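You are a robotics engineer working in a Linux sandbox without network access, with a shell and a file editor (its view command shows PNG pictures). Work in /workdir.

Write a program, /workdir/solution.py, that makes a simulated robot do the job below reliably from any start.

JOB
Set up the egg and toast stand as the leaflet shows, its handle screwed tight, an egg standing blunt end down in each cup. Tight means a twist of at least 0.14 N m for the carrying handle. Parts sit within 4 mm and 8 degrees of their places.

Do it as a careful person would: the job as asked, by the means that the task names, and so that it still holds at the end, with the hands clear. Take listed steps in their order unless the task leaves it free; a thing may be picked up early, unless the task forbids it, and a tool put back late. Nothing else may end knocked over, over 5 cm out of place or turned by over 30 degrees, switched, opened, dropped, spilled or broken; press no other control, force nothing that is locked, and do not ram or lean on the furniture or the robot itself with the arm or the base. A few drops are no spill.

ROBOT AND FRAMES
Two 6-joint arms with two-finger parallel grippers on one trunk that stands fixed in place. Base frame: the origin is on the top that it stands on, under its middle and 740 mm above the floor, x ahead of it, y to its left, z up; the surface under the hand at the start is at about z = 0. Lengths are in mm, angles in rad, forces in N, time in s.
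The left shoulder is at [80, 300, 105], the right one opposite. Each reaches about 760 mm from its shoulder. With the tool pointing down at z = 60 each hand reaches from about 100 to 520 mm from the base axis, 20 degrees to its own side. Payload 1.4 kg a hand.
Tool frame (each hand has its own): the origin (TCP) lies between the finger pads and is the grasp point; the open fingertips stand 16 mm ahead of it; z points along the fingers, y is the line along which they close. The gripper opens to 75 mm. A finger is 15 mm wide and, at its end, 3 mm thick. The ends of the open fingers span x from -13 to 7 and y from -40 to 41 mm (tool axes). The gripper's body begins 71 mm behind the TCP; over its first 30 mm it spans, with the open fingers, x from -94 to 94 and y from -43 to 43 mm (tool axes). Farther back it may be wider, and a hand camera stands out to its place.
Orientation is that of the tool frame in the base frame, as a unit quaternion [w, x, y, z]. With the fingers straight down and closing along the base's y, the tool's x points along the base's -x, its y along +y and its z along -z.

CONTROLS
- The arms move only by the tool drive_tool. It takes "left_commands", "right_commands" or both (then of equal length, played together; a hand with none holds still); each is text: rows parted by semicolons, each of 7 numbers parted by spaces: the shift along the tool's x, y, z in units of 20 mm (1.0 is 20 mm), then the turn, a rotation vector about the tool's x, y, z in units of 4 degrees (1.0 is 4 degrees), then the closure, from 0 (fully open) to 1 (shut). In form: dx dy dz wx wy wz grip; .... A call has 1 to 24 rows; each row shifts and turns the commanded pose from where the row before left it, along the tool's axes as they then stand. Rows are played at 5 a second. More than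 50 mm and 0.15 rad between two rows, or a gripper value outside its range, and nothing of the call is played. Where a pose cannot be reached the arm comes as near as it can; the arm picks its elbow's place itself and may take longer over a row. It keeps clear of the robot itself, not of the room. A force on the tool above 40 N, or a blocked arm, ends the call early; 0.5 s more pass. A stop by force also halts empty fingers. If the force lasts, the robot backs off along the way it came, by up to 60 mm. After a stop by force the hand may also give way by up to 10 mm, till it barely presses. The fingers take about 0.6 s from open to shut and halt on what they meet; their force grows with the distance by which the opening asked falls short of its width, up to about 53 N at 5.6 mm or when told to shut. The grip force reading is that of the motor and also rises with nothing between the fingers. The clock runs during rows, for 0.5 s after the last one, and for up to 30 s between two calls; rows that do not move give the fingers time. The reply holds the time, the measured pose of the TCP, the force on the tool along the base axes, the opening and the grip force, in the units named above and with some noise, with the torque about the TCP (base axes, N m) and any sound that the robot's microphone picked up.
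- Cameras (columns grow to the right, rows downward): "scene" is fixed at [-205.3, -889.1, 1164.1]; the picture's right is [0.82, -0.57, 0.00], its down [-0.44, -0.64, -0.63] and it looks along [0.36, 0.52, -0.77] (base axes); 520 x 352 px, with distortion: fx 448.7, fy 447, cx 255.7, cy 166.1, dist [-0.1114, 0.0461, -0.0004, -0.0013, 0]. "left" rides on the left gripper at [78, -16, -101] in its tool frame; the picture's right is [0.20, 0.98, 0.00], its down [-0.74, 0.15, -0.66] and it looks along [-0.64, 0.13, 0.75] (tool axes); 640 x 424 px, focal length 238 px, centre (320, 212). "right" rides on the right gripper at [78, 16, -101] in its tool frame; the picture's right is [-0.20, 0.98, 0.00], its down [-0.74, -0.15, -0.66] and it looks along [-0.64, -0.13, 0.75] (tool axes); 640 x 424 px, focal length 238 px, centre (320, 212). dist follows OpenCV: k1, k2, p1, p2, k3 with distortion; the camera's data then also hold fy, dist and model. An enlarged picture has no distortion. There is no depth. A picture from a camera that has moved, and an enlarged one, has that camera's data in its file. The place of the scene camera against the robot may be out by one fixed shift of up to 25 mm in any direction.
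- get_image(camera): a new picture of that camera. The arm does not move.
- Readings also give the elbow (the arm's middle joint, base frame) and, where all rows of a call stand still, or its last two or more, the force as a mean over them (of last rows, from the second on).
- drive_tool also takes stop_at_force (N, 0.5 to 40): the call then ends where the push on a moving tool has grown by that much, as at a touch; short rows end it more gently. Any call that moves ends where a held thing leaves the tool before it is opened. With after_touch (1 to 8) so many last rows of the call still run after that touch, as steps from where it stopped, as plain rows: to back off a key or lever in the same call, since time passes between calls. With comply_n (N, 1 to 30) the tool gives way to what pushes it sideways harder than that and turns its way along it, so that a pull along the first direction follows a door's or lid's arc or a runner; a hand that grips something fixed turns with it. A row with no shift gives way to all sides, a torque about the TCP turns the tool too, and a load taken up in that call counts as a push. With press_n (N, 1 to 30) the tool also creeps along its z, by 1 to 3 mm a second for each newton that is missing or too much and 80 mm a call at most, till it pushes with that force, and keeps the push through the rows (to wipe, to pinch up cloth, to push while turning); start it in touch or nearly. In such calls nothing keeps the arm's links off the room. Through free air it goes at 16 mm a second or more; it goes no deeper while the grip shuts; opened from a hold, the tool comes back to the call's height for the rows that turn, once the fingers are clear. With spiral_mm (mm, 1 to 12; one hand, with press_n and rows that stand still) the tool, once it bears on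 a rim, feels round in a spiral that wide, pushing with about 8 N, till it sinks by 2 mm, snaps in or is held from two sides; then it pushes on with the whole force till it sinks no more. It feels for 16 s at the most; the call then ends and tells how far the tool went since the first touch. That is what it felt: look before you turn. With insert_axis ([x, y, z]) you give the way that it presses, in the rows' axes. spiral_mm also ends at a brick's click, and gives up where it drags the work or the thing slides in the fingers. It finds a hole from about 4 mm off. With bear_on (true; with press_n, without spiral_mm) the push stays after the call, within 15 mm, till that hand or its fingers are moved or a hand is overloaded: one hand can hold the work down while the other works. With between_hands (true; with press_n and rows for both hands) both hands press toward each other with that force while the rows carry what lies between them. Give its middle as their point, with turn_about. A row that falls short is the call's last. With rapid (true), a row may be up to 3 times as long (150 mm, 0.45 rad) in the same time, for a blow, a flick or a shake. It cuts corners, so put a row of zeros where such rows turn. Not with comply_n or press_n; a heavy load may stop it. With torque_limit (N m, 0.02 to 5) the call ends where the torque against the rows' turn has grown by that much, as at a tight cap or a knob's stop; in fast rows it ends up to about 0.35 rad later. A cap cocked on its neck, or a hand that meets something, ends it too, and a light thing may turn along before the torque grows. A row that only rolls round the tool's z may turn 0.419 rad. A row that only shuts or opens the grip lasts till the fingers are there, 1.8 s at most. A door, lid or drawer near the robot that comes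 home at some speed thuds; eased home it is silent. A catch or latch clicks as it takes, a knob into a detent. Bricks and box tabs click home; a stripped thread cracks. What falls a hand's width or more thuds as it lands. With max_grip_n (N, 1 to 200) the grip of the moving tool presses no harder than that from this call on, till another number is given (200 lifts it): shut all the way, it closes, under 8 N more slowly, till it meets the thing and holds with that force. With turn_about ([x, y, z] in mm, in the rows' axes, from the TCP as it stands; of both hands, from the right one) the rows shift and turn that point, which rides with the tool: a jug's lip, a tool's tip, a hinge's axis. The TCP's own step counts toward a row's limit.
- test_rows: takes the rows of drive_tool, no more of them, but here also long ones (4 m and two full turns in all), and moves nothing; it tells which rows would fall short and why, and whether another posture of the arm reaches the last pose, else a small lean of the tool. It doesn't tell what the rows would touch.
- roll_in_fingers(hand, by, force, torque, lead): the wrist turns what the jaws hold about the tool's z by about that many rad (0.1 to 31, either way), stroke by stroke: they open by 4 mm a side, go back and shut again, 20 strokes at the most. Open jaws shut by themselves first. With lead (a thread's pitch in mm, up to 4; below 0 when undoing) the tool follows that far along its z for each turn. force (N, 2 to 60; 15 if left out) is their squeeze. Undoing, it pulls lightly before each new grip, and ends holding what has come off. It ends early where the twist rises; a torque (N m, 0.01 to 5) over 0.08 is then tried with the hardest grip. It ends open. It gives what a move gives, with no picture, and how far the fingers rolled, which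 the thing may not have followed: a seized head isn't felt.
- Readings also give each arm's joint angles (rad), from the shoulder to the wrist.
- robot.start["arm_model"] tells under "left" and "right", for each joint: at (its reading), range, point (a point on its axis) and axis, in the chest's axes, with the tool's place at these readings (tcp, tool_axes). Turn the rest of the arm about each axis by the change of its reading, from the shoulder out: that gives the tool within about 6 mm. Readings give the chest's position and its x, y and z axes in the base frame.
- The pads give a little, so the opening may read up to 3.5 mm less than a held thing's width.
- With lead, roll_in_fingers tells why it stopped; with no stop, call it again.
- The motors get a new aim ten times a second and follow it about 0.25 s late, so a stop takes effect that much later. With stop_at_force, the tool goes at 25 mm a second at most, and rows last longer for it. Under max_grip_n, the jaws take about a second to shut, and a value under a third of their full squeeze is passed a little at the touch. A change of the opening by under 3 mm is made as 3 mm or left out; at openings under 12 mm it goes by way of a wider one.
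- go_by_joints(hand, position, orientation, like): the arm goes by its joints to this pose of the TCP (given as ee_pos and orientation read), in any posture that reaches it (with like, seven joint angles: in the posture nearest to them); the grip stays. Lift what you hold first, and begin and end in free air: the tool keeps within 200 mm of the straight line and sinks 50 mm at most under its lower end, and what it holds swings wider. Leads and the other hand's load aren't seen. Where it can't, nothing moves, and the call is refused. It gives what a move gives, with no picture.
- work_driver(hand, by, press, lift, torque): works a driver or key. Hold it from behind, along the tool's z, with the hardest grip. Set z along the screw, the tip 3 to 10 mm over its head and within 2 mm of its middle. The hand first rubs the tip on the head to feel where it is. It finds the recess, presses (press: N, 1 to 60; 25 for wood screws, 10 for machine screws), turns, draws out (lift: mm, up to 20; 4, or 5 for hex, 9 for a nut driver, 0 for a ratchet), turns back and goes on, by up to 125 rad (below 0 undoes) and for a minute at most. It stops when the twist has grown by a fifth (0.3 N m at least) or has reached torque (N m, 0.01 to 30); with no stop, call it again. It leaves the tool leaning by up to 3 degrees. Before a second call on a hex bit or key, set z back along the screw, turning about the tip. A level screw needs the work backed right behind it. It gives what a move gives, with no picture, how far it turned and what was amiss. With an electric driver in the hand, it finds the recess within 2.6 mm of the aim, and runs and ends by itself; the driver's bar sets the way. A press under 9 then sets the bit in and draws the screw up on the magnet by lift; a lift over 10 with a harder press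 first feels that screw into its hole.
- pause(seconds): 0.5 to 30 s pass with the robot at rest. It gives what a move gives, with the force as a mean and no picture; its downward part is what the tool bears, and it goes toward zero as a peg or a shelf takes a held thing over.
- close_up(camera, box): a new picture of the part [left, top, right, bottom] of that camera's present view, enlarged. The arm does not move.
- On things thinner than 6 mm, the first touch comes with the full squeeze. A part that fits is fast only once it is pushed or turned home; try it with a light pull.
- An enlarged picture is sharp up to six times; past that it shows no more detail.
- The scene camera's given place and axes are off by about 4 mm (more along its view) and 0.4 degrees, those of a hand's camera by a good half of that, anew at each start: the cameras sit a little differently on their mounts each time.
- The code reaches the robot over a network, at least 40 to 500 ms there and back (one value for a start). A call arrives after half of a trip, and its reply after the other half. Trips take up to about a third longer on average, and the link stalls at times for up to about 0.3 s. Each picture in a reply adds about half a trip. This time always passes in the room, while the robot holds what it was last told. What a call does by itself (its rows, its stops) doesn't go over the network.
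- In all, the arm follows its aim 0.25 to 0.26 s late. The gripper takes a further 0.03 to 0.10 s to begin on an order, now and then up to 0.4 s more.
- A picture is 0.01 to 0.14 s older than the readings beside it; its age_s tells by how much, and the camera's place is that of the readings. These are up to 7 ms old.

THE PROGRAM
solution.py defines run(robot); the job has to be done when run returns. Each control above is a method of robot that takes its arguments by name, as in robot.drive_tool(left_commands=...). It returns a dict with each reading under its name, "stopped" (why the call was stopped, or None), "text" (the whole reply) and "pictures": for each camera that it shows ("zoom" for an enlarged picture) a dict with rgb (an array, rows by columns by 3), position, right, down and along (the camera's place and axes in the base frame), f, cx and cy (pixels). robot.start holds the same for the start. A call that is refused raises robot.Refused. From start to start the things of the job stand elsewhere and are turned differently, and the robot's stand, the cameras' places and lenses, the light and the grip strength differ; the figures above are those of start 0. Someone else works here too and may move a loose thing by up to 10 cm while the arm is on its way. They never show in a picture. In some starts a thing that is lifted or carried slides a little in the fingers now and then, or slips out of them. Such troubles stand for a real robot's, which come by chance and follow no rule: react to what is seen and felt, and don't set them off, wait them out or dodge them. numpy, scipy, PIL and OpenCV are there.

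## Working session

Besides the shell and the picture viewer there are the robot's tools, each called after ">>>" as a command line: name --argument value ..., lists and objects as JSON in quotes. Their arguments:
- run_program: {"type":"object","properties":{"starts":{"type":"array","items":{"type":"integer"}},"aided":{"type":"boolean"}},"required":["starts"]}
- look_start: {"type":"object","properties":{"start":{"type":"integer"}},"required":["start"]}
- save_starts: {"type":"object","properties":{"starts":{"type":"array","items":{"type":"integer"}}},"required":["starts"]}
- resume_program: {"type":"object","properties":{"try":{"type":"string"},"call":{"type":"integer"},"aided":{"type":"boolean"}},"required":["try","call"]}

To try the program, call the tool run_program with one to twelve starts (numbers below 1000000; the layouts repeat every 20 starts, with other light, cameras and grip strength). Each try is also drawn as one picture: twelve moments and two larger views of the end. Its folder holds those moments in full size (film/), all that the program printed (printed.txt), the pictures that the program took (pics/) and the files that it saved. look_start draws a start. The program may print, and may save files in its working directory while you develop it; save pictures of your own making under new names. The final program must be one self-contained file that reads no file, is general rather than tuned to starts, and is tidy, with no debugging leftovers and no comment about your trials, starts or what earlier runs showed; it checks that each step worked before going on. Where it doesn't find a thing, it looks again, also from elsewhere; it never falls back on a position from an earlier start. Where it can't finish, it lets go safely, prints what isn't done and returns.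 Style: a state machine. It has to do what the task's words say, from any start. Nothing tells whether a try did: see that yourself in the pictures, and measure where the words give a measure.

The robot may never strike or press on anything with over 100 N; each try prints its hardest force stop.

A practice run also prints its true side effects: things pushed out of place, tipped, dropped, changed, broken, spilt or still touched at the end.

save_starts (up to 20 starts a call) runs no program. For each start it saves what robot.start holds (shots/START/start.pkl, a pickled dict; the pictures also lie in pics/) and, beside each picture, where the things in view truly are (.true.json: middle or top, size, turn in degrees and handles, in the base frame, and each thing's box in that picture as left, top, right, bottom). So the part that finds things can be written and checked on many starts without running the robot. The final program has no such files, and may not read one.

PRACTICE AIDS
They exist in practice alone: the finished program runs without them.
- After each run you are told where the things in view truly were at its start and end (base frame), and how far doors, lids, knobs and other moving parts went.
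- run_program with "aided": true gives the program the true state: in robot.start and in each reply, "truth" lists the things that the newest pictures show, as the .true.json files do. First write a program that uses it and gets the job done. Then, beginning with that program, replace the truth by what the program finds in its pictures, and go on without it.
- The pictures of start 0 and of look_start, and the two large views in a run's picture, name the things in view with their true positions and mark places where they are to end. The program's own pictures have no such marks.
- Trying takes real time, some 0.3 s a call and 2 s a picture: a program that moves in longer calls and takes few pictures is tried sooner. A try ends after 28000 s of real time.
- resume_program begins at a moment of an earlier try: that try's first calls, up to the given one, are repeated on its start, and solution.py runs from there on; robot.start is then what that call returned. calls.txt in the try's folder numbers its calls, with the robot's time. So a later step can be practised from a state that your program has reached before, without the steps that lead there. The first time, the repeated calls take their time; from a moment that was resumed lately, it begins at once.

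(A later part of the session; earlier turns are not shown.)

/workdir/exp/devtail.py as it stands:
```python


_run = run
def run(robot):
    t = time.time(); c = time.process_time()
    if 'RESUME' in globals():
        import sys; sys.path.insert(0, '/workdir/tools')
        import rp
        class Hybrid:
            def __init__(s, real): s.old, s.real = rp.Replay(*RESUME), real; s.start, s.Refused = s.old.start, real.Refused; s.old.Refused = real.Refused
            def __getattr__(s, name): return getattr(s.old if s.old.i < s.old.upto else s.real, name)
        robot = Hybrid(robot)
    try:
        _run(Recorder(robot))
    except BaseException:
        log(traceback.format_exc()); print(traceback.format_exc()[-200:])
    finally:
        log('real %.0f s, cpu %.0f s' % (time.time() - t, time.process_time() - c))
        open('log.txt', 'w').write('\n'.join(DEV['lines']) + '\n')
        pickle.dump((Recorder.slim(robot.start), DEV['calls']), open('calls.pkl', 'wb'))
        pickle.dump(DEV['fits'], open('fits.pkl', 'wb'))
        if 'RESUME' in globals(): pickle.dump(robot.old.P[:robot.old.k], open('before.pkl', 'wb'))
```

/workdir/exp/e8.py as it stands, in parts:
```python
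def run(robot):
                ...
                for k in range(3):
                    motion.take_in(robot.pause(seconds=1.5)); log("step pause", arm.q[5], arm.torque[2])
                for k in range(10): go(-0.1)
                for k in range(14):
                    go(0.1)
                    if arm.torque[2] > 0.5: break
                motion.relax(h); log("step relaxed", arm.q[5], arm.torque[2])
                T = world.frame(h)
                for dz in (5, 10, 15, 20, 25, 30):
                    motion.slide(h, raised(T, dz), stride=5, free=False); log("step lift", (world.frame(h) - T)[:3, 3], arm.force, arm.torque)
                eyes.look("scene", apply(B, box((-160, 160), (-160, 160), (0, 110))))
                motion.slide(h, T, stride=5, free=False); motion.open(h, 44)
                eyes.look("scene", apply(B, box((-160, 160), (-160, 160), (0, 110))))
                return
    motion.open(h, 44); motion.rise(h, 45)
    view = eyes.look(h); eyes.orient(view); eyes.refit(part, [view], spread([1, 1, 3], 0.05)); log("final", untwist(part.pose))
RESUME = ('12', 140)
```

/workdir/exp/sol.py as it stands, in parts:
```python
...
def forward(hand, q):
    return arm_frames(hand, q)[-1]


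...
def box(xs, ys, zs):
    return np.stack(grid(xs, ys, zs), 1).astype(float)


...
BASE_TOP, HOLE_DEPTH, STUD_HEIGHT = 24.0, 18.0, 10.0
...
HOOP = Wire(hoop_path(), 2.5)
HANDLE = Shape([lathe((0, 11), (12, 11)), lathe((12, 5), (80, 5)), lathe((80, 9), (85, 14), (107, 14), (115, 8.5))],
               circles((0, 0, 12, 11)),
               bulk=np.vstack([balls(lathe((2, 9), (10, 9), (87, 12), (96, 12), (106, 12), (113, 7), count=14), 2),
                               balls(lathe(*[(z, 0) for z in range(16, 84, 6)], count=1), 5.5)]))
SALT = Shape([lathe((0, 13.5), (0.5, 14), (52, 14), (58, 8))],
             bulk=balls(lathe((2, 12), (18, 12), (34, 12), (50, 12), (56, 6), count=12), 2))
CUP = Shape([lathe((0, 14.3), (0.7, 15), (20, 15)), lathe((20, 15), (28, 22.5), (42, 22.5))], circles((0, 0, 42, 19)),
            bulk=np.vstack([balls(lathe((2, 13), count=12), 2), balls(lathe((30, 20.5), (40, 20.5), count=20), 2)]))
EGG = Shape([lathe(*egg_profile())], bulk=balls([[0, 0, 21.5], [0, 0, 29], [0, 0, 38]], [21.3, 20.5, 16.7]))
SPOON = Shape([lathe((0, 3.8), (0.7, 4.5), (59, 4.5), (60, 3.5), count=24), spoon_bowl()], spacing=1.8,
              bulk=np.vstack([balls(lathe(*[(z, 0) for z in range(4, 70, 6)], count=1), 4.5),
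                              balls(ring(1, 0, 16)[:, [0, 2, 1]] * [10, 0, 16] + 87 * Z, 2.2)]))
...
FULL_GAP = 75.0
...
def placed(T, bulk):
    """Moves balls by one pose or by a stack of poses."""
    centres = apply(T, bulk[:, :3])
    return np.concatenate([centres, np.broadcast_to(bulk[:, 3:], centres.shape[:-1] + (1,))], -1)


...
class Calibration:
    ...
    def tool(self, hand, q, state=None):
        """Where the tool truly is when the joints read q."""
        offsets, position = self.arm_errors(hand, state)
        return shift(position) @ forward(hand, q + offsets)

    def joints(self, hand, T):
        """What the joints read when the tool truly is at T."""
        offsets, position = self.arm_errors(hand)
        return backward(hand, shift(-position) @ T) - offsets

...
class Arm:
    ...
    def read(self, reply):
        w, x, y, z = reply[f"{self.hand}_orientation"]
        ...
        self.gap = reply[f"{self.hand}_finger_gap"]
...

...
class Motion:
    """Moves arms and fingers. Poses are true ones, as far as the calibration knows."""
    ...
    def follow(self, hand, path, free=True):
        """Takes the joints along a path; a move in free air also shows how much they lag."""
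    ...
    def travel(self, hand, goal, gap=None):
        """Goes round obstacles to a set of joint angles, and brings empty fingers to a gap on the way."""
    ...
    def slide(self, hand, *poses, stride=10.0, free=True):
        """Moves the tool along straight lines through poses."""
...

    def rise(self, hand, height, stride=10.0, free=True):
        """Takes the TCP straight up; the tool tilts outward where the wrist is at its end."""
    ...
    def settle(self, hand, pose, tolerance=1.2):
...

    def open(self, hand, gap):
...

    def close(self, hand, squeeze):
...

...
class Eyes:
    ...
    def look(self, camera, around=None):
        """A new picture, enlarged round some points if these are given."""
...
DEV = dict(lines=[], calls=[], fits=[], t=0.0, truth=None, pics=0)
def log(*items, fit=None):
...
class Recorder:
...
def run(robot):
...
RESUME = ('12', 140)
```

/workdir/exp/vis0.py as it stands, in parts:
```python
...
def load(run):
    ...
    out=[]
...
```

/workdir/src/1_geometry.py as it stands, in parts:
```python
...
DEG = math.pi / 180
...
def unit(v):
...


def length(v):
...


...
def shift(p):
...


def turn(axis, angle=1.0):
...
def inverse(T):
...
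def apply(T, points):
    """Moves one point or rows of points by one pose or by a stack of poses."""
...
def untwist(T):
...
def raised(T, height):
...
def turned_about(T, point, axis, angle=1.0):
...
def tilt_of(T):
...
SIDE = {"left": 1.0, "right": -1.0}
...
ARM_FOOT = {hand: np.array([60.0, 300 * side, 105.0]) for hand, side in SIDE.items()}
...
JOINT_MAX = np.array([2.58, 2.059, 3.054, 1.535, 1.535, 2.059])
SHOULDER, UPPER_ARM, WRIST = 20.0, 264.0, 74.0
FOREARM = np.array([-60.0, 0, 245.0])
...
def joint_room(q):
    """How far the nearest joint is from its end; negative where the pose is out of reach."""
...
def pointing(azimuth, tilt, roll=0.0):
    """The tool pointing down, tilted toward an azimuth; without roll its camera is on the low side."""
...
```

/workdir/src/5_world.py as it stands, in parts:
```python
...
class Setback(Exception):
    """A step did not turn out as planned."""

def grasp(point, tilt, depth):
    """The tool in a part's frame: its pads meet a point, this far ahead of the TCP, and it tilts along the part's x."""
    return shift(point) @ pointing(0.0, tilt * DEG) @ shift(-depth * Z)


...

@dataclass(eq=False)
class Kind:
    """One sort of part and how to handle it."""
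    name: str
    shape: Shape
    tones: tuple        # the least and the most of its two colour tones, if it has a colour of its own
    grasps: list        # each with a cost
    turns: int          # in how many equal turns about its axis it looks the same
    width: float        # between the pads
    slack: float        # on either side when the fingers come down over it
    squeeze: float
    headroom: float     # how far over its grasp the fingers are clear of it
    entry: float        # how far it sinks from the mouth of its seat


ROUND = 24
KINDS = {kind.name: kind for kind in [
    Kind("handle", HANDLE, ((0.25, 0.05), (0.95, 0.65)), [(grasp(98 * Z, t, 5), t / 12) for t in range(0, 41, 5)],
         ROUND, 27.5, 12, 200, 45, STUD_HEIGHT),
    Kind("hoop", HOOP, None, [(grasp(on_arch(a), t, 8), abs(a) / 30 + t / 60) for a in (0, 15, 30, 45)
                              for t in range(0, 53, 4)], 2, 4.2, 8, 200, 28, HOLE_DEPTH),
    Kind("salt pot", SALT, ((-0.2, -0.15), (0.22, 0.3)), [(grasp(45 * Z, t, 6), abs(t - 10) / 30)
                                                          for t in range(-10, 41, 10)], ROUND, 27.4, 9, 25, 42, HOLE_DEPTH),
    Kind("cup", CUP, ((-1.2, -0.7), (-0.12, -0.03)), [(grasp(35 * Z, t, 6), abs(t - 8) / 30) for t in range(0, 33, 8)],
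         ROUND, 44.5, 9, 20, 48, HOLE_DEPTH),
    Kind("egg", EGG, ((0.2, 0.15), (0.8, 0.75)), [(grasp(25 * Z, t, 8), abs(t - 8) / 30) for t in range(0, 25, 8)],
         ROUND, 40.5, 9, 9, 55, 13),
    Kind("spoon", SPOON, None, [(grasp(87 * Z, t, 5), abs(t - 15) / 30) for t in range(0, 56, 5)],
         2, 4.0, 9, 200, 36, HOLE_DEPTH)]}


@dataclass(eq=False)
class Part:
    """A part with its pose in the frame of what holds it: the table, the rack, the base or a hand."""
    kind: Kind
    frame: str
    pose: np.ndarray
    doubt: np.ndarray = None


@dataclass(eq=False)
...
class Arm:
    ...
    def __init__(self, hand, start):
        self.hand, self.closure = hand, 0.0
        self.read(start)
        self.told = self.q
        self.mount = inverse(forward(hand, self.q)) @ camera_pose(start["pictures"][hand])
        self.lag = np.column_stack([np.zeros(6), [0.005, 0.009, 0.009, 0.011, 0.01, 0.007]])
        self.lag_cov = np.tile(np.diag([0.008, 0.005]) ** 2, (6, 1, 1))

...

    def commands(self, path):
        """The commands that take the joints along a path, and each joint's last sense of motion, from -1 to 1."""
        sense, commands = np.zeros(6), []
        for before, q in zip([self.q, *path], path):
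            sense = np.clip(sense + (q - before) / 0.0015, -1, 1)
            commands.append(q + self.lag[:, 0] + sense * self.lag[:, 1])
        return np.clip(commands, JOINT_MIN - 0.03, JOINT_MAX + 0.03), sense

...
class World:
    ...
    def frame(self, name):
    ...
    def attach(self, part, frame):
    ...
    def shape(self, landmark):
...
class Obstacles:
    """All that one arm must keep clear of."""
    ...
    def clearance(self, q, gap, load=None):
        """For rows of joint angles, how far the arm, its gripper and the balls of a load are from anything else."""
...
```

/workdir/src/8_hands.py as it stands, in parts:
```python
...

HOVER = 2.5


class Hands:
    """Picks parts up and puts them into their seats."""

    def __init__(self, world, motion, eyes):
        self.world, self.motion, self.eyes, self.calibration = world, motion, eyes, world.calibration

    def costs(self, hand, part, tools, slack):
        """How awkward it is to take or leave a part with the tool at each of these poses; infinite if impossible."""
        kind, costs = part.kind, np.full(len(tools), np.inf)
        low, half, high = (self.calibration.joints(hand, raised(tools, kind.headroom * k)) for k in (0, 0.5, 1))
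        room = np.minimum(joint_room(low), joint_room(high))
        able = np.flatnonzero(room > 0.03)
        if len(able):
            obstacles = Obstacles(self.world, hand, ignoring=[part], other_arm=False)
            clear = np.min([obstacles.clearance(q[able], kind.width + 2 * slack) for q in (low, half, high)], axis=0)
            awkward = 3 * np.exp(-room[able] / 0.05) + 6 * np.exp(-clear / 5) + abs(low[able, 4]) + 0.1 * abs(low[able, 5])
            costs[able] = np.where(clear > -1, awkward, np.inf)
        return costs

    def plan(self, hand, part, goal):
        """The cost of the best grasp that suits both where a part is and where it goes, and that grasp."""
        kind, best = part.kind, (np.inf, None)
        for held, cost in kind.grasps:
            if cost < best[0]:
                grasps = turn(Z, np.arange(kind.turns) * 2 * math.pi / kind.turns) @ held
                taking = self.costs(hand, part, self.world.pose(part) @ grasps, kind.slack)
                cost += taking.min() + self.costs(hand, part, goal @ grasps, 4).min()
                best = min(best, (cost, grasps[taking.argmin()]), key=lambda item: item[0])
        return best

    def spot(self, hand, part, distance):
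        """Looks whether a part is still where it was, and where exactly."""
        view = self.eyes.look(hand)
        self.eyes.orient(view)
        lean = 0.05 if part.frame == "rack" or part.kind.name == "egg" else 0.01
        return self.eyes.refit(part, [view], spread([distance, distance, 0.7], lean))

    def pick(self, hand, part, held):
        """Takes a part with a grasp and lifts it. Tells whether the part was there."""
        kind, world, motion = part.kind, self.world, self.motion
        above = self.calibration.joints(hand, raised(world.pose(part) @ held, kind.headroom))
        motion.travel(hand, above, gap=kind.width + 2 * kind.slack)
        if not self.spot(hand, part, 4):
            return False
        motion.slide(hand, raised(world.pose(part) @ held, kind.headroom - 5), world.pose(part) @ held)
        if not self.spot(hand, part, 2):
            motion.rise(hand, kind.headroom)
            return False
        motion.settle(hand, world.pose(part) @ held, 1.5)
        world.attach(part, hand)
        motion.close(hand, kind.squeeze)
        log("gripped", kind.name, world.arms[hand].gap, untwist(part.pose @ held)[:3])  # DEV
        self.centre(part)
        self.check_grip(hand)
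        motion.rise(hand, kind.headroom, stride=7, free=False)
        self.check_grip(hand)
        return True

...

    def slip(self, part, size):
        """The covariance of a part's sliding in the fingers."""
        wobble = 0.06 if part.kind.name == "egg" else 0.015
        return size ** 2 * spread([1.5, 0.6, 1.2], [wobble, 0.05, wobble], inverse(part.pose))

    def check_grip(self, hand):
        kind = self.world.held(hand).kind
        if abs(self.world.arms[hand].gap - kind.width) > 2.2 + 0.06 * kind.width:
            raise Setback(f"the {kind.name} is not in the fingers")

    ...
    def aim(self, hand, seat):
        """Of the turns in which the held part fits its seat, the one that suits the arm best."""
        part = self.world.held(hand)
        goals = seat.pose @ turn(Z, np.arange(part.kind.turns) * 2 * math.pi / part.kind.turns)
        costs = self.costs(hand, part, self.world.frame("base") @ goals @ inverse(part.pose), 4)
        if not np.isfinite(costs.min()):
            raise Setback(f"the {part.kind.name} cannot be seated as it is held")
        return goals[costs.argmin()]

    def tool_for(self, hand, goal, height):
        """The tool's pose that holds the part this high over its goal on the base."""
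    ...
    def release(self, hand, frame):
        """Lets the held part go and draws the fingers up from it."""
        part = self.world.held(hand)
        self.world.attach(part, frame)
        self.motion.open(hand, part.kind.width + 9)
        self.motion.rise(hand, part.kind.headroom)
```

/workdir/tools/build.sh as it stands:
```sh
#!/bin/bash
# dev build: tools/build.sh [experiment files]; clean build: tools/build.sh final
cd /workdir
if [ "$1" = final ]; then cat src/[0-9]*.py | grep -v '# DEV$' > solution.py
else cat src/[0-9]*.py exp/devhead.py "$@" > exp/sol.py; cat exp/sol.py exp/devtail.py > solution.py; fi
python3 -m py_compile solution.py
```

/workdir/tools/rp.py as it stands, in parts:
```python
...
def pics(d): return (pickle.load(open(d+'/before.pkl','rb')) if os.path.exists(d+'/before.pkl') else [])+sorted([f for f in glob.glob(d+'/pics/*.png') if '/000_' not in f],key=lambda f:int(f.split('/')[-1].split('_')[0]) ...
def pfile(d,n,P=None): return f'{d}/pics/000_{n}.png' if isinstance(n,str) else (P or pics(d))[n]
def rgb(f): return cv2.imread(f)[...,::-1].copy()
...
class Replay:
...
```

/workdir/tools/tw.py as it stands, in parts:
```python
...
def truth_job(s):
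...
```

View /workdir/v/a.png

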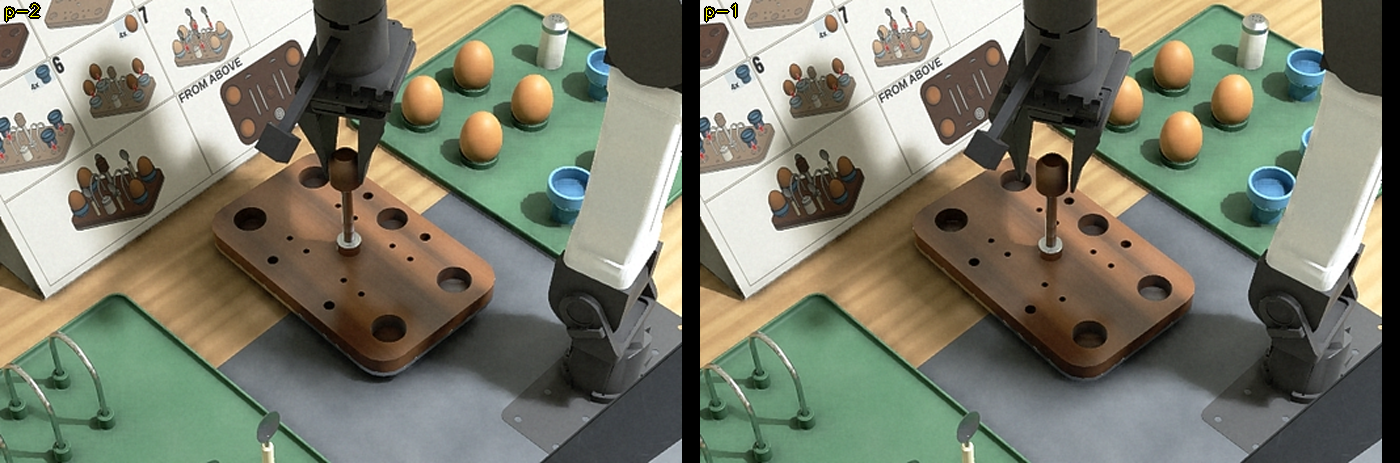

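```bash
cd /workdir
cat > /tmp/t4.py <<'EOF'
import sys; sys.path[:0]=['/workdir/tools']
from rp import *
from sol import *
import sol
rec=[]; d0=Motion.drive
def drive(s,h,c,**o):
    d0(s,h,c,**o); a=s.world.arms[h]
    if h=='right': rec.append((len(DEV['calls']),a.q.copy(),a.told.copy(),np.r_[a.force,a.torque]))
Motion.drive=drive
try: sol.run(Recorder(Replay('13')))
except End: pass
tau=[];lag=[]
for n,q,t,w in rec:
    T=forward('right',q); D=forward('right',q+1e-5*np.eye(6))
    J=np.hstack([(D-T)[:,:3,3]/1000,Rotation.from_matrix(D[:,:3,:3]@T[:3,:3].T).as_rotvec()])/1e-5
    tau.append(-J@w); lag.append(t-q)
    if 43<n<50 or n>174: print(n,(1000*lag[-1]).round(),tau[-1].round(2).tolist())
tau=np.array(tau);lag=np.array(lag)
for j in range(6):
    p=np.polyfit(lag[:,j],tau[:,j],1); print(j,p.round(2).tolist(),np.corrcoef(lag[:,j],tau[:,j])[0,1].round(2),np.std(tau[:,j]-np.polyval(p,lag[:,j])).round(2))
EOF
python3 /tmp/t4.py
```

```text
[ WARN:0@0.479] global loadsave.cpp:275 findDecoder imread_('/workdir/runs/013_start11/pics/000_scene.png'): can't open/read file: check file path/integrity
Traceback (most recent call last):
  File "/tmp/t4.py", line 10, in <module>
    try: sol.run(Recorder(Replay('13')))
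                          ~~~~~~^^^^^^
  File "/workdir/tools/rp.py", line 15, in __init__
    for c,p in s.start['pictures'].items(): p['rgb']=rgb(pfile(s.d,c))
                                                     ~~~^^^^^^^^^^^^^^
  File "/workdir/tools/rp.py", line 9, in rgb
    def rgb(f): return cv2.imread(f)[...,::-1].copy()
                       ~~~~~~~~~~~~~^^^^^^^^^^
TypeError: 'NoneType' object is not subscriptable
```

```bash
cd /workdir && ls runs/013_start11/pics | head -5; python3 - <<'EOF'
p='tools/rp.py'; s=open(p).read()
s=s.replace("return f'{d}/pics/000_{n}.png' if","return os.path.dirname(pics(d)[0])+f'/000_{n}.png' if")
open(p,'w').write(s)
EOF
python3 /tmp/t4.py
```

```text
215_zoom.json
215_zoom.png
218_zoom.json
218_zoom.png
45 [  6. -14.   9.  -9.   7.   3.] [-0.05, 0.23, 0.89, 0.5, -0.02, 0.02]
46 [  5. -11.  20. -18.   2.  12.] [-0.28, 0.4, 0.79, 0.01, 0.19, -0.04]
47 [  5.  -4.  28. -26.   1.  11.] [0.04, 1.29, 2.2, 0.47, -0.03, 0.09]
176 [ -6.  -2. -22.  20.   1.  -6.] [-0.53, -1.16, -2.38, -0.85, 0.01, 0.1]
177 [ -7. -10. -42.  37.   1. -10.] [-0.53, -2.57, -3.62, -0.54, -0.1, 0.17]
178 [ -5.  -7. -55.  50.   5.  -6.] [-0.31, -2.77, -4.18, -0.58, -0.13, 0.19]
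179 [ -6. -34. -55.  52.  -5.  -7.] [-0.32, -3.6, -3.79, 0.45, -0.09, 0.01]
180 [ -5. -36. -70.  62. -10.  -3.] [-0.51, -3.8, -4.23, 0.2, -0.01, 0.06]
181 [ -1. -41. -70.  46. -26.   2.] [-0.21, -4.44, -4.87, 0.16, -0.29, 0.03]
183 [  2.  -3.   5. -29. -26.  11.] [0.48, 0.3, 0.2, 0.15, 0.01, 0.15]
184 [  4.  -2.   4. -19. -13.  10.] [-0.16, 0.09, 0.17, -0.0, 0.05, 0.01]
0 [11.93, -0.02] 0.24 0.23
1 [20.8, 0.12] 0.29 0.74
2 [71.19, 0.04] 0.91 0.5
3 [10.88, 0.18] 0.26 0.54
4 [4.1, 0.03] 0.19 0.14
5 [3.75, -0.01] 0.61 0.08
```

```bash
cd /workdir && python3 - <<'EOF'
p='src/5_world.py'; s=open(p).read()
s=s.replace('''        self.hand, self.closure = hand, 0.0
''','''        self.hand, self.closure, self.load, self.load_point = hand, 0.0, 0.0, np.zeros(3)
''')
s=s.replace('''    def commands(self, path):''','''    def strain(self, q):
        """How far the joints give under a heavy load."""
        heights = apply(forward(self.hand, np.vstack([q, q + 1e-3 * np.eye(6)])), self.load_point)[:, 2]
        return self.load * (heights[1:] - heights[0]) / STIFFNESS

    def commands(self, path):''')
s=s.replace("commands.append(q + self.lag[:, 0] + sense * self.lag[:, 1])","commands.append(q + self.lag[:, 0] + sense * self.lag[:, 1] + self.strain(q))")
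open(p,'w').write(s)
p='src/1_geometry.py'; s=open(p).read()
s=s.replace("SHOULDER, UPPER_ARM","STIFFNESS = np.array([75.0, 75, 75, 10, 9, 9])   # N m per rad\nSHOULDER, UPPER_ARM",1)
open(p,'w').write(s)
s=open('exp/e8.py').read()
a=s.index('                for dz in (5,'); b=s.index('                return\n',a)
s=s[:a]+'''                c = world.frame("base")[:3, 3]; arm.load_point = apply(inverse(T), c - 15 * Z)
                def rep(n, G):
                    hs = apply(forward(h, np.vstack([arm.q, arm.q + 1e-3 * np.eye(6)])), arm.load_point)[:, 2]
                    log("step", n, (world.frame(h) - G)[:3, 3], "F", arm.force, "lag", 1000 * (arm.told - arm.q - arm.lag[:, 0]), "lever", 1000 * (hs[1:] - hs[0]))
                for f, dz in ((7, 2), (14, 8), (14, 18)):
                    arm.load = f; motion.follow(h, world.calibration.joints(h, raised(T, [dz, dz])), free=False); rep("lift", raised(T, dz))
                eyes.look("scene", apply(B, box((-160, 160), (-160, 160), (0, 110))))
                for k in range(6):
                    G = turned_about(raised(T, 18), c, Z, 0.4 * k + np.arange(1, 6) * 0.08)
                    motion.follow(h, world.calibration.joints(h, G), free=False); rep("turned", G[-1])
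                G = shift(np.outer(np.arange(1, 11), [-6, 0, 0])) @ G[-1]
                motion.follow(h, world.calibration.joints(h, G), free=False); rep("moved", G[-1]); T = raised(G[-1], -18)
                eyes.look("scene", apply(B, box((-160, 160), (-160, 160), (0, 110))))
                for f, dz in ((14, 26), (14, 10), (14, 0), (7, 0), (0, 0)):
                    arm.load = f; motion.follow(h, world.calibration.joints(h, raised(T, [dz, dz])), free=False); rep("lower", raised(T, dz))
                motion.open(h, 44); motion.rise(h, 45)
                eyes.look("scene", apply(B, box((-160, 160), (-160, 160), (0, 110))))
'''+s[b:].replace("('12', 140)","('13', 175)")
open('exp/e8.py','w').write(s)
EOF
tools/build.sh exp/e8.py; head -3 runs/013_start11/calls.txt; grep go_by runs/013_start11/calls.txt
```

```text
1 3.2 s drive_tool
2 7.3 s drive_tool
3 7.3 s get_image
175 281.8 s go_by_joints
```

>>> resume_program --try "runs/013_start11" --call 175 --aided true

```text
start 11: the program ran to its end; ended at 323 s after 20 calls; force stops 0; side effects: none; picture: runs/014_start11/film.png
truly, at the start (base frame, mm): cruet base middle [303.0, -223.0, 17.0], turned -3.0 degrees; toast hoop middle [348.0, 171.0, 47.0], turned -90.0 degrees; egg cup middle [198.0, -428.0, 25.0], turned -90.0 degrees; boiled egg middle [388.0, -432.0, 31.0], turned -90.0 degrees; egg spoon middle [175.0, 165.0, 57.0], turned -90.0 degrees; toast hoop middle [348.0, 126.0, 47.0], turned -90.0 degrees; egg cup middle [198.0, -511.0, 25.0], turned -90.0 degrees; boiled egg middle [310.0, -432.0, 31.0], turned -90.0 degrees; egg spoon middle [175.0, 105.0, 57.0], turned -90.0 degrees; toast hoop middle [349.0, 81.0, 47.0], turned -90.0 degrees; egg cup middle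 [189.0, -628.0, 25.0], turned 130.0 degrees; boiled egg middle [388.0, -512.0, 31.0], turned -90.0 degrees; egg spoon middle [176.0, 45.0, 57.0], turned -90.0 degrees; toast hoop middle [349.0, 36.0, 47.0], turned -90.0 degrees; egg cup middle [282.0, -599.0, 25.0], turned -90.0 degrees; boiled egg middle [310.0, -512.0, 31.0], turned -90.0 degrees
truly, at the end (base frame, mm): cruet base middle [240.0, -224.0, 17.0], turned 134.0 degrees; toast hoop middle [348.0, 171.0, 47.0], turned -90.0 degrees; egg cup middle [198.0, -428.0, 25.0], turned -90.0 degrees; boiled egg middle [388.0, -432.0, 31.0], turned -90.0 degrees; egg spoon middle [175.0, 165.0, 57.0], turned -90.0 degrees; toast hoop middle [348.0, 126.0, 47.0], turned -90.0 degrees; egg cup middle [198.0, -511.0, 25.0], turned -90.0 degrees; boiled egg middle [310.0, -432.0, 31.0], turned -90.0 degrees; egg spoon middle [175.0, 105.0, 57.0], turned -90.0 degrees; toast hoop middle [349.0, 81.0, 47.0], turned -90.0 degrees; boiled egg middle [388.0, -512.0, 31.0], turned -90.0 degrees; egg spoon middle [176.0, 45.0, 57.0], turned -90.0 degrees; toast hoop middle [349.0, 36.0, 47.0], turned -90.0 degrees; egg cup middle [282.0, -599.0, 25.0], turned -90.0 degrees; boiled egg middle [310.0, -512.0, 31.0], turned -90.0 degrees; egg spoon middle [176.0, -15.0, 57.0], turned -90.0 degrees
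```

```bash
cd /workdir && sed -n '/relaxed/,$p' runs/014_start11/log.txt | sed -E 's/ +/ /g; s/^[0-9]+ [0-9]+s step//' | cut -c1-250; python3 tools/fits.py 14 3 600 p-3 p-2 p-1
```

```text
 relaxed 1.24 -0.07
 lift [-1.31 0.50 -1.47] F [-2.9 2.2 -10.9] lag [-0.1 -19.7 -35.9 30.1 -16.7 -4.6] lever [-0.0 -221.6 -221.2 31.0 -27.8 -3.5]
 lift [-7.1 -1.3 -4.6] F [-2.3 1.0 -17.2] lag [2.4 -30.9 -71.4 41.6 -29.0 -4.6] lever [0.0 -212.9 -212.8 39.5 -27.9 -4.7]
 lift [-8.2 -1.7 -6.1] F [-3.2 -0.8 -19.3] lag [4.3 -31.9 -74.1 37.8 -31.0 5.2] lever [0.0 -210.6 -209.0 42.9 -27.3 -5.2]
 turned [-6.6 -4.5 -6.4] F [-3.2 -0.8 -20.5] lag [8.2 -39.5 -66.9 28.5 -48.2 -7.1] lever [0.0 -212.2 -200.6 51.4 -18.5 -4.8]
 turned [-6.8 -5.1 -6.1] F [-2.2 -0.7 -18.4] lag [9.7 -30.5 -74.8 43.2 -33.8 -1.5] lever [0.0 -214.6 -199.1 52.8 -10.1 -2.9]
 turned [-5.2 -5.4 -5.9] F [-1.4 -0.6 -18.3] lag [13.6 -35.3 -69.7 46.0 -16.0 -5.3] lever [0.0 -217.9 -197.5 54.5 -1.1 -1.0]
 turned [-4.0 -4.5 -4.3] F [0.9 -0.6 -17.1] lag [9.4 -45.6 -63.7 58.3 -2.3 -5.1] lever [0.0 -221.9 -201.5 50.4 9.7 0.6]
 turned [-2.8 -3.6 -4.3] F [2.5 0.8 -15.6] lag [8.9 -61.7 -42.9 55.1 16.1 2.2] lever [-0.0 -224.3 -204.6 47.3 18.1 2.4]
 turned [-1.0 -3.3 -5.2] F [2.0 1.2 -16.3] lag [11.1 -71.3 -37.4 47.1 27.8 -2.3] lever [0.0 -226.2 -209.2 42.7 24.8 3.8]
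 moved [-3.2 -4.4 -4.1] F [3.0 0.6 -15.7] lag [14.7 -49.4 -45.8 47.4 44.5 16.1] lever [0.0 -166.9 -207.9 43.8 22.3 3.6]
 lower [-5.4 -5.1 -5.6] F [-0.1 -1.1 -18.9] lag [9.6 -42.4 -74.3 49.9 39.9 12.4] lever [0.0 -164.2 -206.2 45.0 23.5 3.6]
 lower [-3.1 -2.4 -3.9] F [2.4 0.7 -16.4] lag [6.6 -47.5 -45.9 36.9 29.0 10.6] lever [0.0 -168.4 -210.4 41.6 22.3 3.3]
 lower [-2.78 -2.50 1.66] F [2.7 0.6 -12.7] lag [6.5 -47.2 -24.2 17.2 41.4 10.0] lever [0.0 -168.9 -211.4 40.8 22.7 3.2]
 lower [-2.77 -2.59 1.21] F [0.3 0.1 -5.8] lag [6.4 -27.0 -8.7 -1.5 15.0 4.1] lever [0.0 -169.3 -212.9 39.3 22.9 3.0]
 lower [-4.1 -2.5 0.4] F [0.50 0.00 2.80] lag [4.4 9.4 3.7 -22.3 -5.9 -3.8] lever [0.0 -168.4 -213.6 38.6 22.4 3.0]
195 323s real 95 s, cpu 19 s
```

View /workdir/v/a.png

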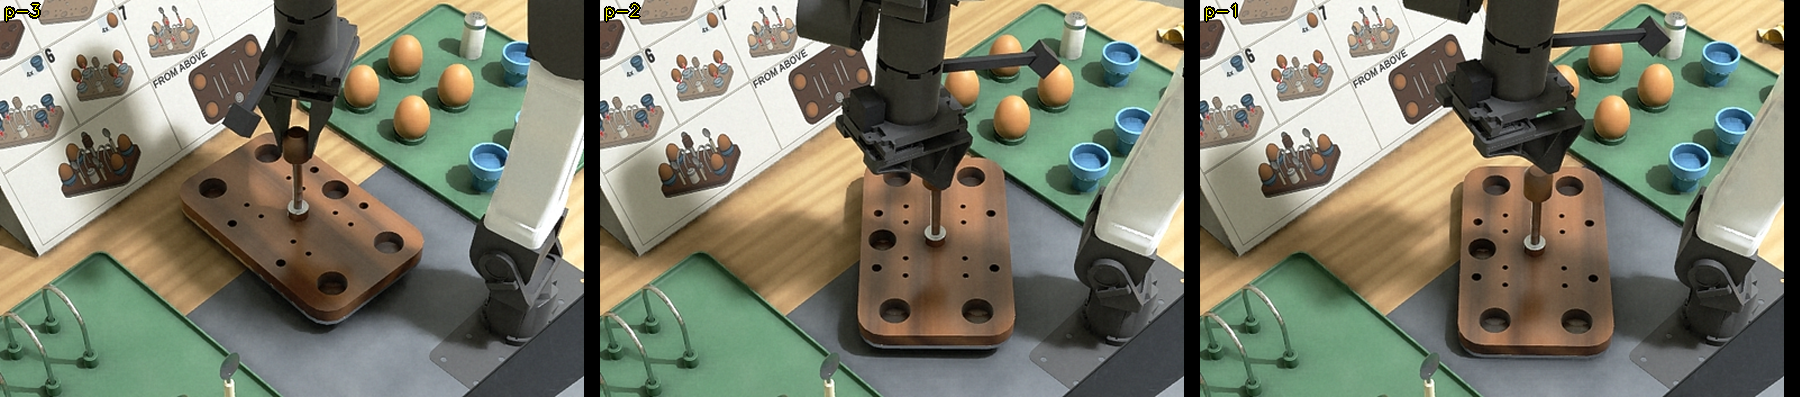

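```bash
cd /workdir && python3 - <<'EOF'
p='src/5_world.py'; s=open(p).read()
s=s.replace('''        self.hand, self.closure, self.load, self.load_point = hand, 0.0, 0.0, np.zeros(3)
''','''        self.hand, self.closure = hand, 0.0
''')
a=s.index('    def strain('); b=s.index('    def commands(')
s=s[:a]+s[b:]
s=s.replace(" + self.strain(q))",")")
a=s.index('def grasp('); b=s.index('@dataclass(eq=False)\nclass Part')
s=s[:a]+'''@dataclass(eq=False)
class Grasp:
    """The tool in a part's frame, the width between the pads there, and what speaks against it."""
    pose: np.ndarray
    width: float
    cost: float


def grasps(point, depth, width, tilts, best, cost=0.0, azimuth=0.0):
    """Grasps whose pads meet a point, a depth ahead of the TCP, with the tool tilted by so many degrees."""
    return [Grasp(shift(point) @ pointing(azimuth, tilt * DEG) @ shift(-depth * Z), width, cost + abs(tilt - best) / 30)
            for tilt in tilts]


def hoop_grasps():
    """By the arch with the tool in the hoop's plane, or by both legs with the tool out of it."""
    arch = [grasp for a in np.arange(-45, 46, 15) * DEG
            for grasp in grasps([-30 * math.sin(a), 0, 52.5 + 30 * math.cos(a)], 8, 4.2, range(0, 61, 4), 0, abs(a) / 2)]
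    return arch + grasps(45 * Z, 4, 64.2, range(0, 56, 5), 0, azimuth=math.pi / 2)


@dataclass(eq=False)
class Kind:
    """One sort of part and how to handle it."""
    name: str
    shape: Shape
    tones: tuple        # the least and the most of its two colour tones, if it has a colour of its own
    grasps: list
    turns: int          # in how many equal turns about its axis it looks the same
    squeeze: float
    entry: float        # how far it sinks from the mouth of its seat

    def symmetries(self):
        return turn(Z, np.arange(self.turns) * 2 * math.pi / self.turns)


ROUND = 24
KINDS = {kind.name: kind for kind in [
    Kind("handle", HANDLE, ((0.25, 0.05), (0.95, 0.65)), grasps(98 * Z, 5, 27.2, range(0, 41, 5), 5), ROUND, 200, 10),
    Kind("hoop", HOOP, None, hoop_grasps(), 2, 200, HOLE_DEPTH),
    Kind("salt pot", SALT, ((-0.2, -0.15), (0.22, 0.3)), grasps(45 * Z, 6, 27.4, range(-10, 41, 10), 10), ROUND, 25, HOLE_DEPTH),
    Kind("cup", CUP, ((-1.2, -0.7), (-0.12, -0.03)), grasps(35 * Z, 6, 44.5, range(0, 33, 8), 8), ROUND, 20, HOLE_DEPTH),
    Kind("egg", EGG, ((0.1, 0.15), (0.8, 0.65)), grasps(25 * Z, 8, 40.5, range(0, 25, 8), 8), ROUND, 9, 13),
    Kind("spoon", SPOON, None, grasps(87 * Z, 5, 4.0, range(0, 56, 5), 15), 2, 200, HOLE_DEPTH)]}


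'''+s[b:]
s=s.replace('''    doubt: np.ndarray = None
''','''    doubt: np.ndarray = None
    width: float = None
''')
open(p,'w').write(s)
p='src/1_geometry.py'; s=open(p).read()
s=s.replace("STIFFNESS = np.array([75.0, 75, 75, 10, 9, 9])   # N m per rad\n","")
open(p,'w').write(s)

p='src/8_hands.py'; s=open(p).read()
a=s.index('HOVER = '); b=s.index('    def spot(')
s=s[:a]+'''HOVER = 2.5
TAKING_SLACK, LEAVING_SLACK = 16.0, 8.0


def opening(width, slack):
    return min(width + slack, FULL_GAP)


def headroom(part, pose, tool):
    """How far the tool must rise for its fingers to be clear of a part."""
    top = (placed(pose, part.kind.shape.bulk) @ [0, 0, 1, 1]).max()
    return top + 22 - tool[2, 3]


class Hands:
    """Picks parts up and puts them into their seats."""

    def __init__(self, world, motion, eyes):
        self.world, self.motion, self.eyes, self.calibration = world, motion, eyes, world.calibration

    def costs(self, obstacles, tools, rise, gap):
        """How awkward it is to come down to each of these poses of the tool; infinite if it is impossible."""
        costs = np.full(len(tools), np.inf)
        path = [self.calibration.joints(obstacles.hand, raised(tools, rise * k)) for k in (0, 0.25, 0.6, 1)]
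        room = np.minimum(joint_room(path[0]), joint_room(path[2]))
        able = np.flatnonzero((room > 0.03) & (joint_room(path[3]) > 0))
        if len(able):
            clear = np.min([obstacles.clearance(q[able], gap) for q in path], axis=0)
            reach = length(tools[able, :3, 3] - ARM_FOOT[obstacles.hand])
            awkward = (3 * np.exp(-room[able] / 0.05) + 6 * np.exp(-clear / 5) + (reach / 500) ** 2
                       + abs(path[0][able, 4:]) @ [0.6, 0.1])
            costs[able] = np.where(clear > -1, awkward, np.inf)
        return costs

    def plan(self, hand, part, goal):
        """The best grasp that suits both where a part is and where it goes, or None."""
        obstacles, pose = Obstacles(self.world, hand, ignoring=[part], other_arm=False), self.world.pose(part)
        best = Grasp(None, 0, np.inf)
        for grasp in part.kind.grasps:
            held = part.kind.symmetries() @ grasp.pose
            taking, leaving = (self.costs(obstacles, T @ held, headroom(part, T, T @ held[0]), opening(grasp.width, slack))
                               for T, slack in ((pose, TAKING_SLACK), (goal, LEAVING_SLACK)))
            cost = grasp.cost + taking.min() + 1.5 * leaving.min()
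            if cost < best.cost:
                best = Grasp(held[taking.argmin()], grasp.width, cost)
        return best

'''+s[b:]
a=s.index('    def pick('); b=s.index('    def slip(')
s=s[:a]+'''    def pick(self, hand, part, grasp):
        """Takes a part and lifts it. Tells whether the part was there."""
        world, motion = self.world, self.motion
        rise = headroom(part, world.pose(part), world.pose(part) @ grasp.pose)
        above = self.calibration.joints(hand, raised(world.pose(part) @ grasp.pose, rise))
        motion.travel(hand, above, gap=opening(grasp.width, TAKING_SLACK))
        if not self.spot(hand, part, 4):
            return False
        motion.slide(hand, raised(world.pose(part) @ grasp.pose, rise - 5), world.pose(part) @ grasp.pose)
        if not self.spot(hand, part, 2):
            motion.rise(hand, rise)
            return False
        motion.settle(hand, world.pose(part) @ grasp.pose, 2.0)
        world.attach(part, hand)
        part.width = grasp.width
        motion.close(hand, part.kind.squeeze)
        log("gripped", part.kind.name, world.arms[hand].gap, untwist(part.pose @ grasp.pose)[:3])  # DEV
        self.centre(part)
        self.check_grip(hand)
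        motion.rise(hand, 0.6 * rise + 10, stride=7, free=False)
        self.check_grip(hand)
        return True

    def centre(self, part):
        """The closing fingers bring a part's axis into their middle plane, and a flat part's face too."""
        _, face, axis = part.pose[:3, :3].T
        facing = face * np.sign(face[1]) if part.width < 6 else unit(Y - axis[1] * axis)
        pose = turn(np.cross(facing, Y)) @ part.pose
        part.pose = shift(-pose[1, 3] * Y) @ pose
        part.doubt = self.slip(part, 1.0)

'''+s[b:]
s=s.replace('''        kind = self.world.held(hand).kind
        if abs(self.world.arms[hand].gap - kind.width) > 2.2 + 0.06 * kind.width:
            raise Setback(f"the {kind.name} is not in the fingers")''','''        part = self.world.held(hand)
        if abs(self.world.arms[hand].gap - part.width) > 2.2 + 0.06 * part.width:
            raise Setback(f"the {part.kind.name} is not in the fingers")''')
s=s.replace('''        goals = seat.pose @ turn(Z, np.arange(part.kind.turns) * 2 * math.pi / part.kind.turns)
        costs = self.costs(hand, part, self.world.frame("base") @ goals @ inverse(part.pose), 4)
''','''        goals = seat.pose @ part.kind.symmetries()
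        obstacles = Obstacles(self.world, hand, other_arm=False)
        costs = self.costs(obstacles, self.tool_for(hand, goals, 0), headroom(part, np.eye(4), inverse(part.pose)),
                           opening(part.width, LEAVING_SLACK / 2))
''')
s=s.replace('''        self.motion.open(hand, part.kind.width + 9)
        self.motion.rise(hand, part.kind.headroom)''','''        self.motion.open(hand, opening(part.width, LEAVING_SLACK))
        self.motion.rise(hand, headroom(part, self.world.pose(part), self.world.frame(hand)))''')
open(p,'w').write(s)
EOF
tools/build.sh; cat > tools/planall.py <<'EOF'
import sys; sys.path[:0]=['/workdir/tools']
from tw import *
def plan_all(job):
    w=job.world; out=[]; B=w.frame('base')
    for name in KINDS:
        seats=sorted([x for x in w.seats if x.kind.name==name],key=lambda x:abs(x.pose[0,3]) if name=='hoop' else -length((B@x.pose)[:3,3]-ARM_FOOT['right'])); o=[]
        for seat in seats:
            opts=[(job.hands.plan(h,p,B@seat.pose),h,p) for p in w.parts if p.kind is seat.kind and p.frame!='base' for h in (SIDE if name in('hoop','spoon') else ['right'])]
            g,h,p=min(opts,key=lambda o:o[0].cost)
            o.append('XX' if g.pose is None else '%s%s%d:%.0f'%(h[0].upper(),'w' if g.width>60 else '',round(180-tilt_of(g.pose)/DEG),g.cost))
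            p.frame,p.pose,seat.part='base',seat.pose,p
        out.append(' '.join(o) if name in('hoop','spoon','salt pot') else max(o,key=lambda x:99 if x=='XX' else float(x.split(':')[1])))
    return ' | '.join(out[1:])
if __name__=='__main__':
  for s in map(int,sys.argv[1:]) if sys.argv[1:] else range(20):
    job=truth_job(s); t=time.time(); print(s,plan_all(job),'%.0fs'%(time.time()-t),flush=True)
EOF
export OMP_NUM_THREADS=1; python3 tools/planall.py 0 1 2 3 4 5 6 7 8 9 > /tmp/a.txt & python3 tools/planall.py 10 11 12 13 14 15 16 17 18 19 > /tmp/b.txt; wait; cat /tmp/a.txt /tmp/b.txt
```

```text
0 L44:18 Rw40:5 L52:9 Rw45:6 | R10:5 | R0:4 | R0:6 | R10:2 R15:2 R20:2 R35:3 26s
1 L44:18 XX R16:4 R24:5 | R10:4 | R8:5 | R0:6 | R10:1 R10:1 R15:1 R10:2 26s
2 L44:17 Rw40:4 L28:5 Rw40:5 | R10:2 | R0:4 | R0:6 | R10:2 R15:2 R15:2 R30:2 25s
10 L44:17 Rw40:4 L32:6 L28:5 | R10:3 | R0:4 | R0:6 | R10:2 R15:2 R20:2 R30:2 41s
11 Rw40:4 XX Rw40:5 L44:8 | R10:3 | R0:4 | R0:6 | R10:2 R10:2 R15:2 R20:2 28s
12 XX Rw40:4 R36:6 Rw45:5 | R0:3 | R0:4 | R0:6 | R10:2 R10:2 R15:2 R20:2 25s
13 Rw40:4 XX Rw40:5 R60:10 | R10:3 | R0:4 | R0:6 | R10:2 R10:2 R15:2 R25:2 25sTraceback (most recent call last):
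  File "/workdir/tools/planall.py", line 16, in <module>
    job=truth_job(s); t=time.time(); print(s,plan_all(job),'%.0fs'%(time.time()-t),flush=True)
                                             ~~~~~~~~^^^^^
  File "/workdir/tools/planall.py", line 9, in plan_all
    g,h,p=min(opts,key=lambda o:o[0].cost)
          ~~~^^^^^^^^^^^^^^^^^^^^^^^^^^^^^
ValueError: min() iterable argument is empty
Traceback (most recent call last):
  File "/workdir/tools/planall.py", line 16, in <module>
    job=truth_job(s); t=time.time(); print(s,plan_all(job),'%.0fs'%(time.time()-t),flush=True)
                                             ~~~~~~~~^^^^^
  File "/workdir/tools/planall.py", line 9, in plan_all
    g,h,p=min(opts,key=lambda o:o[0].cost)
          ~~~^^^^^^^^^^^^^^^^^^^^^^^^^^^^^
ValueError: min() iterable argument is empty
```

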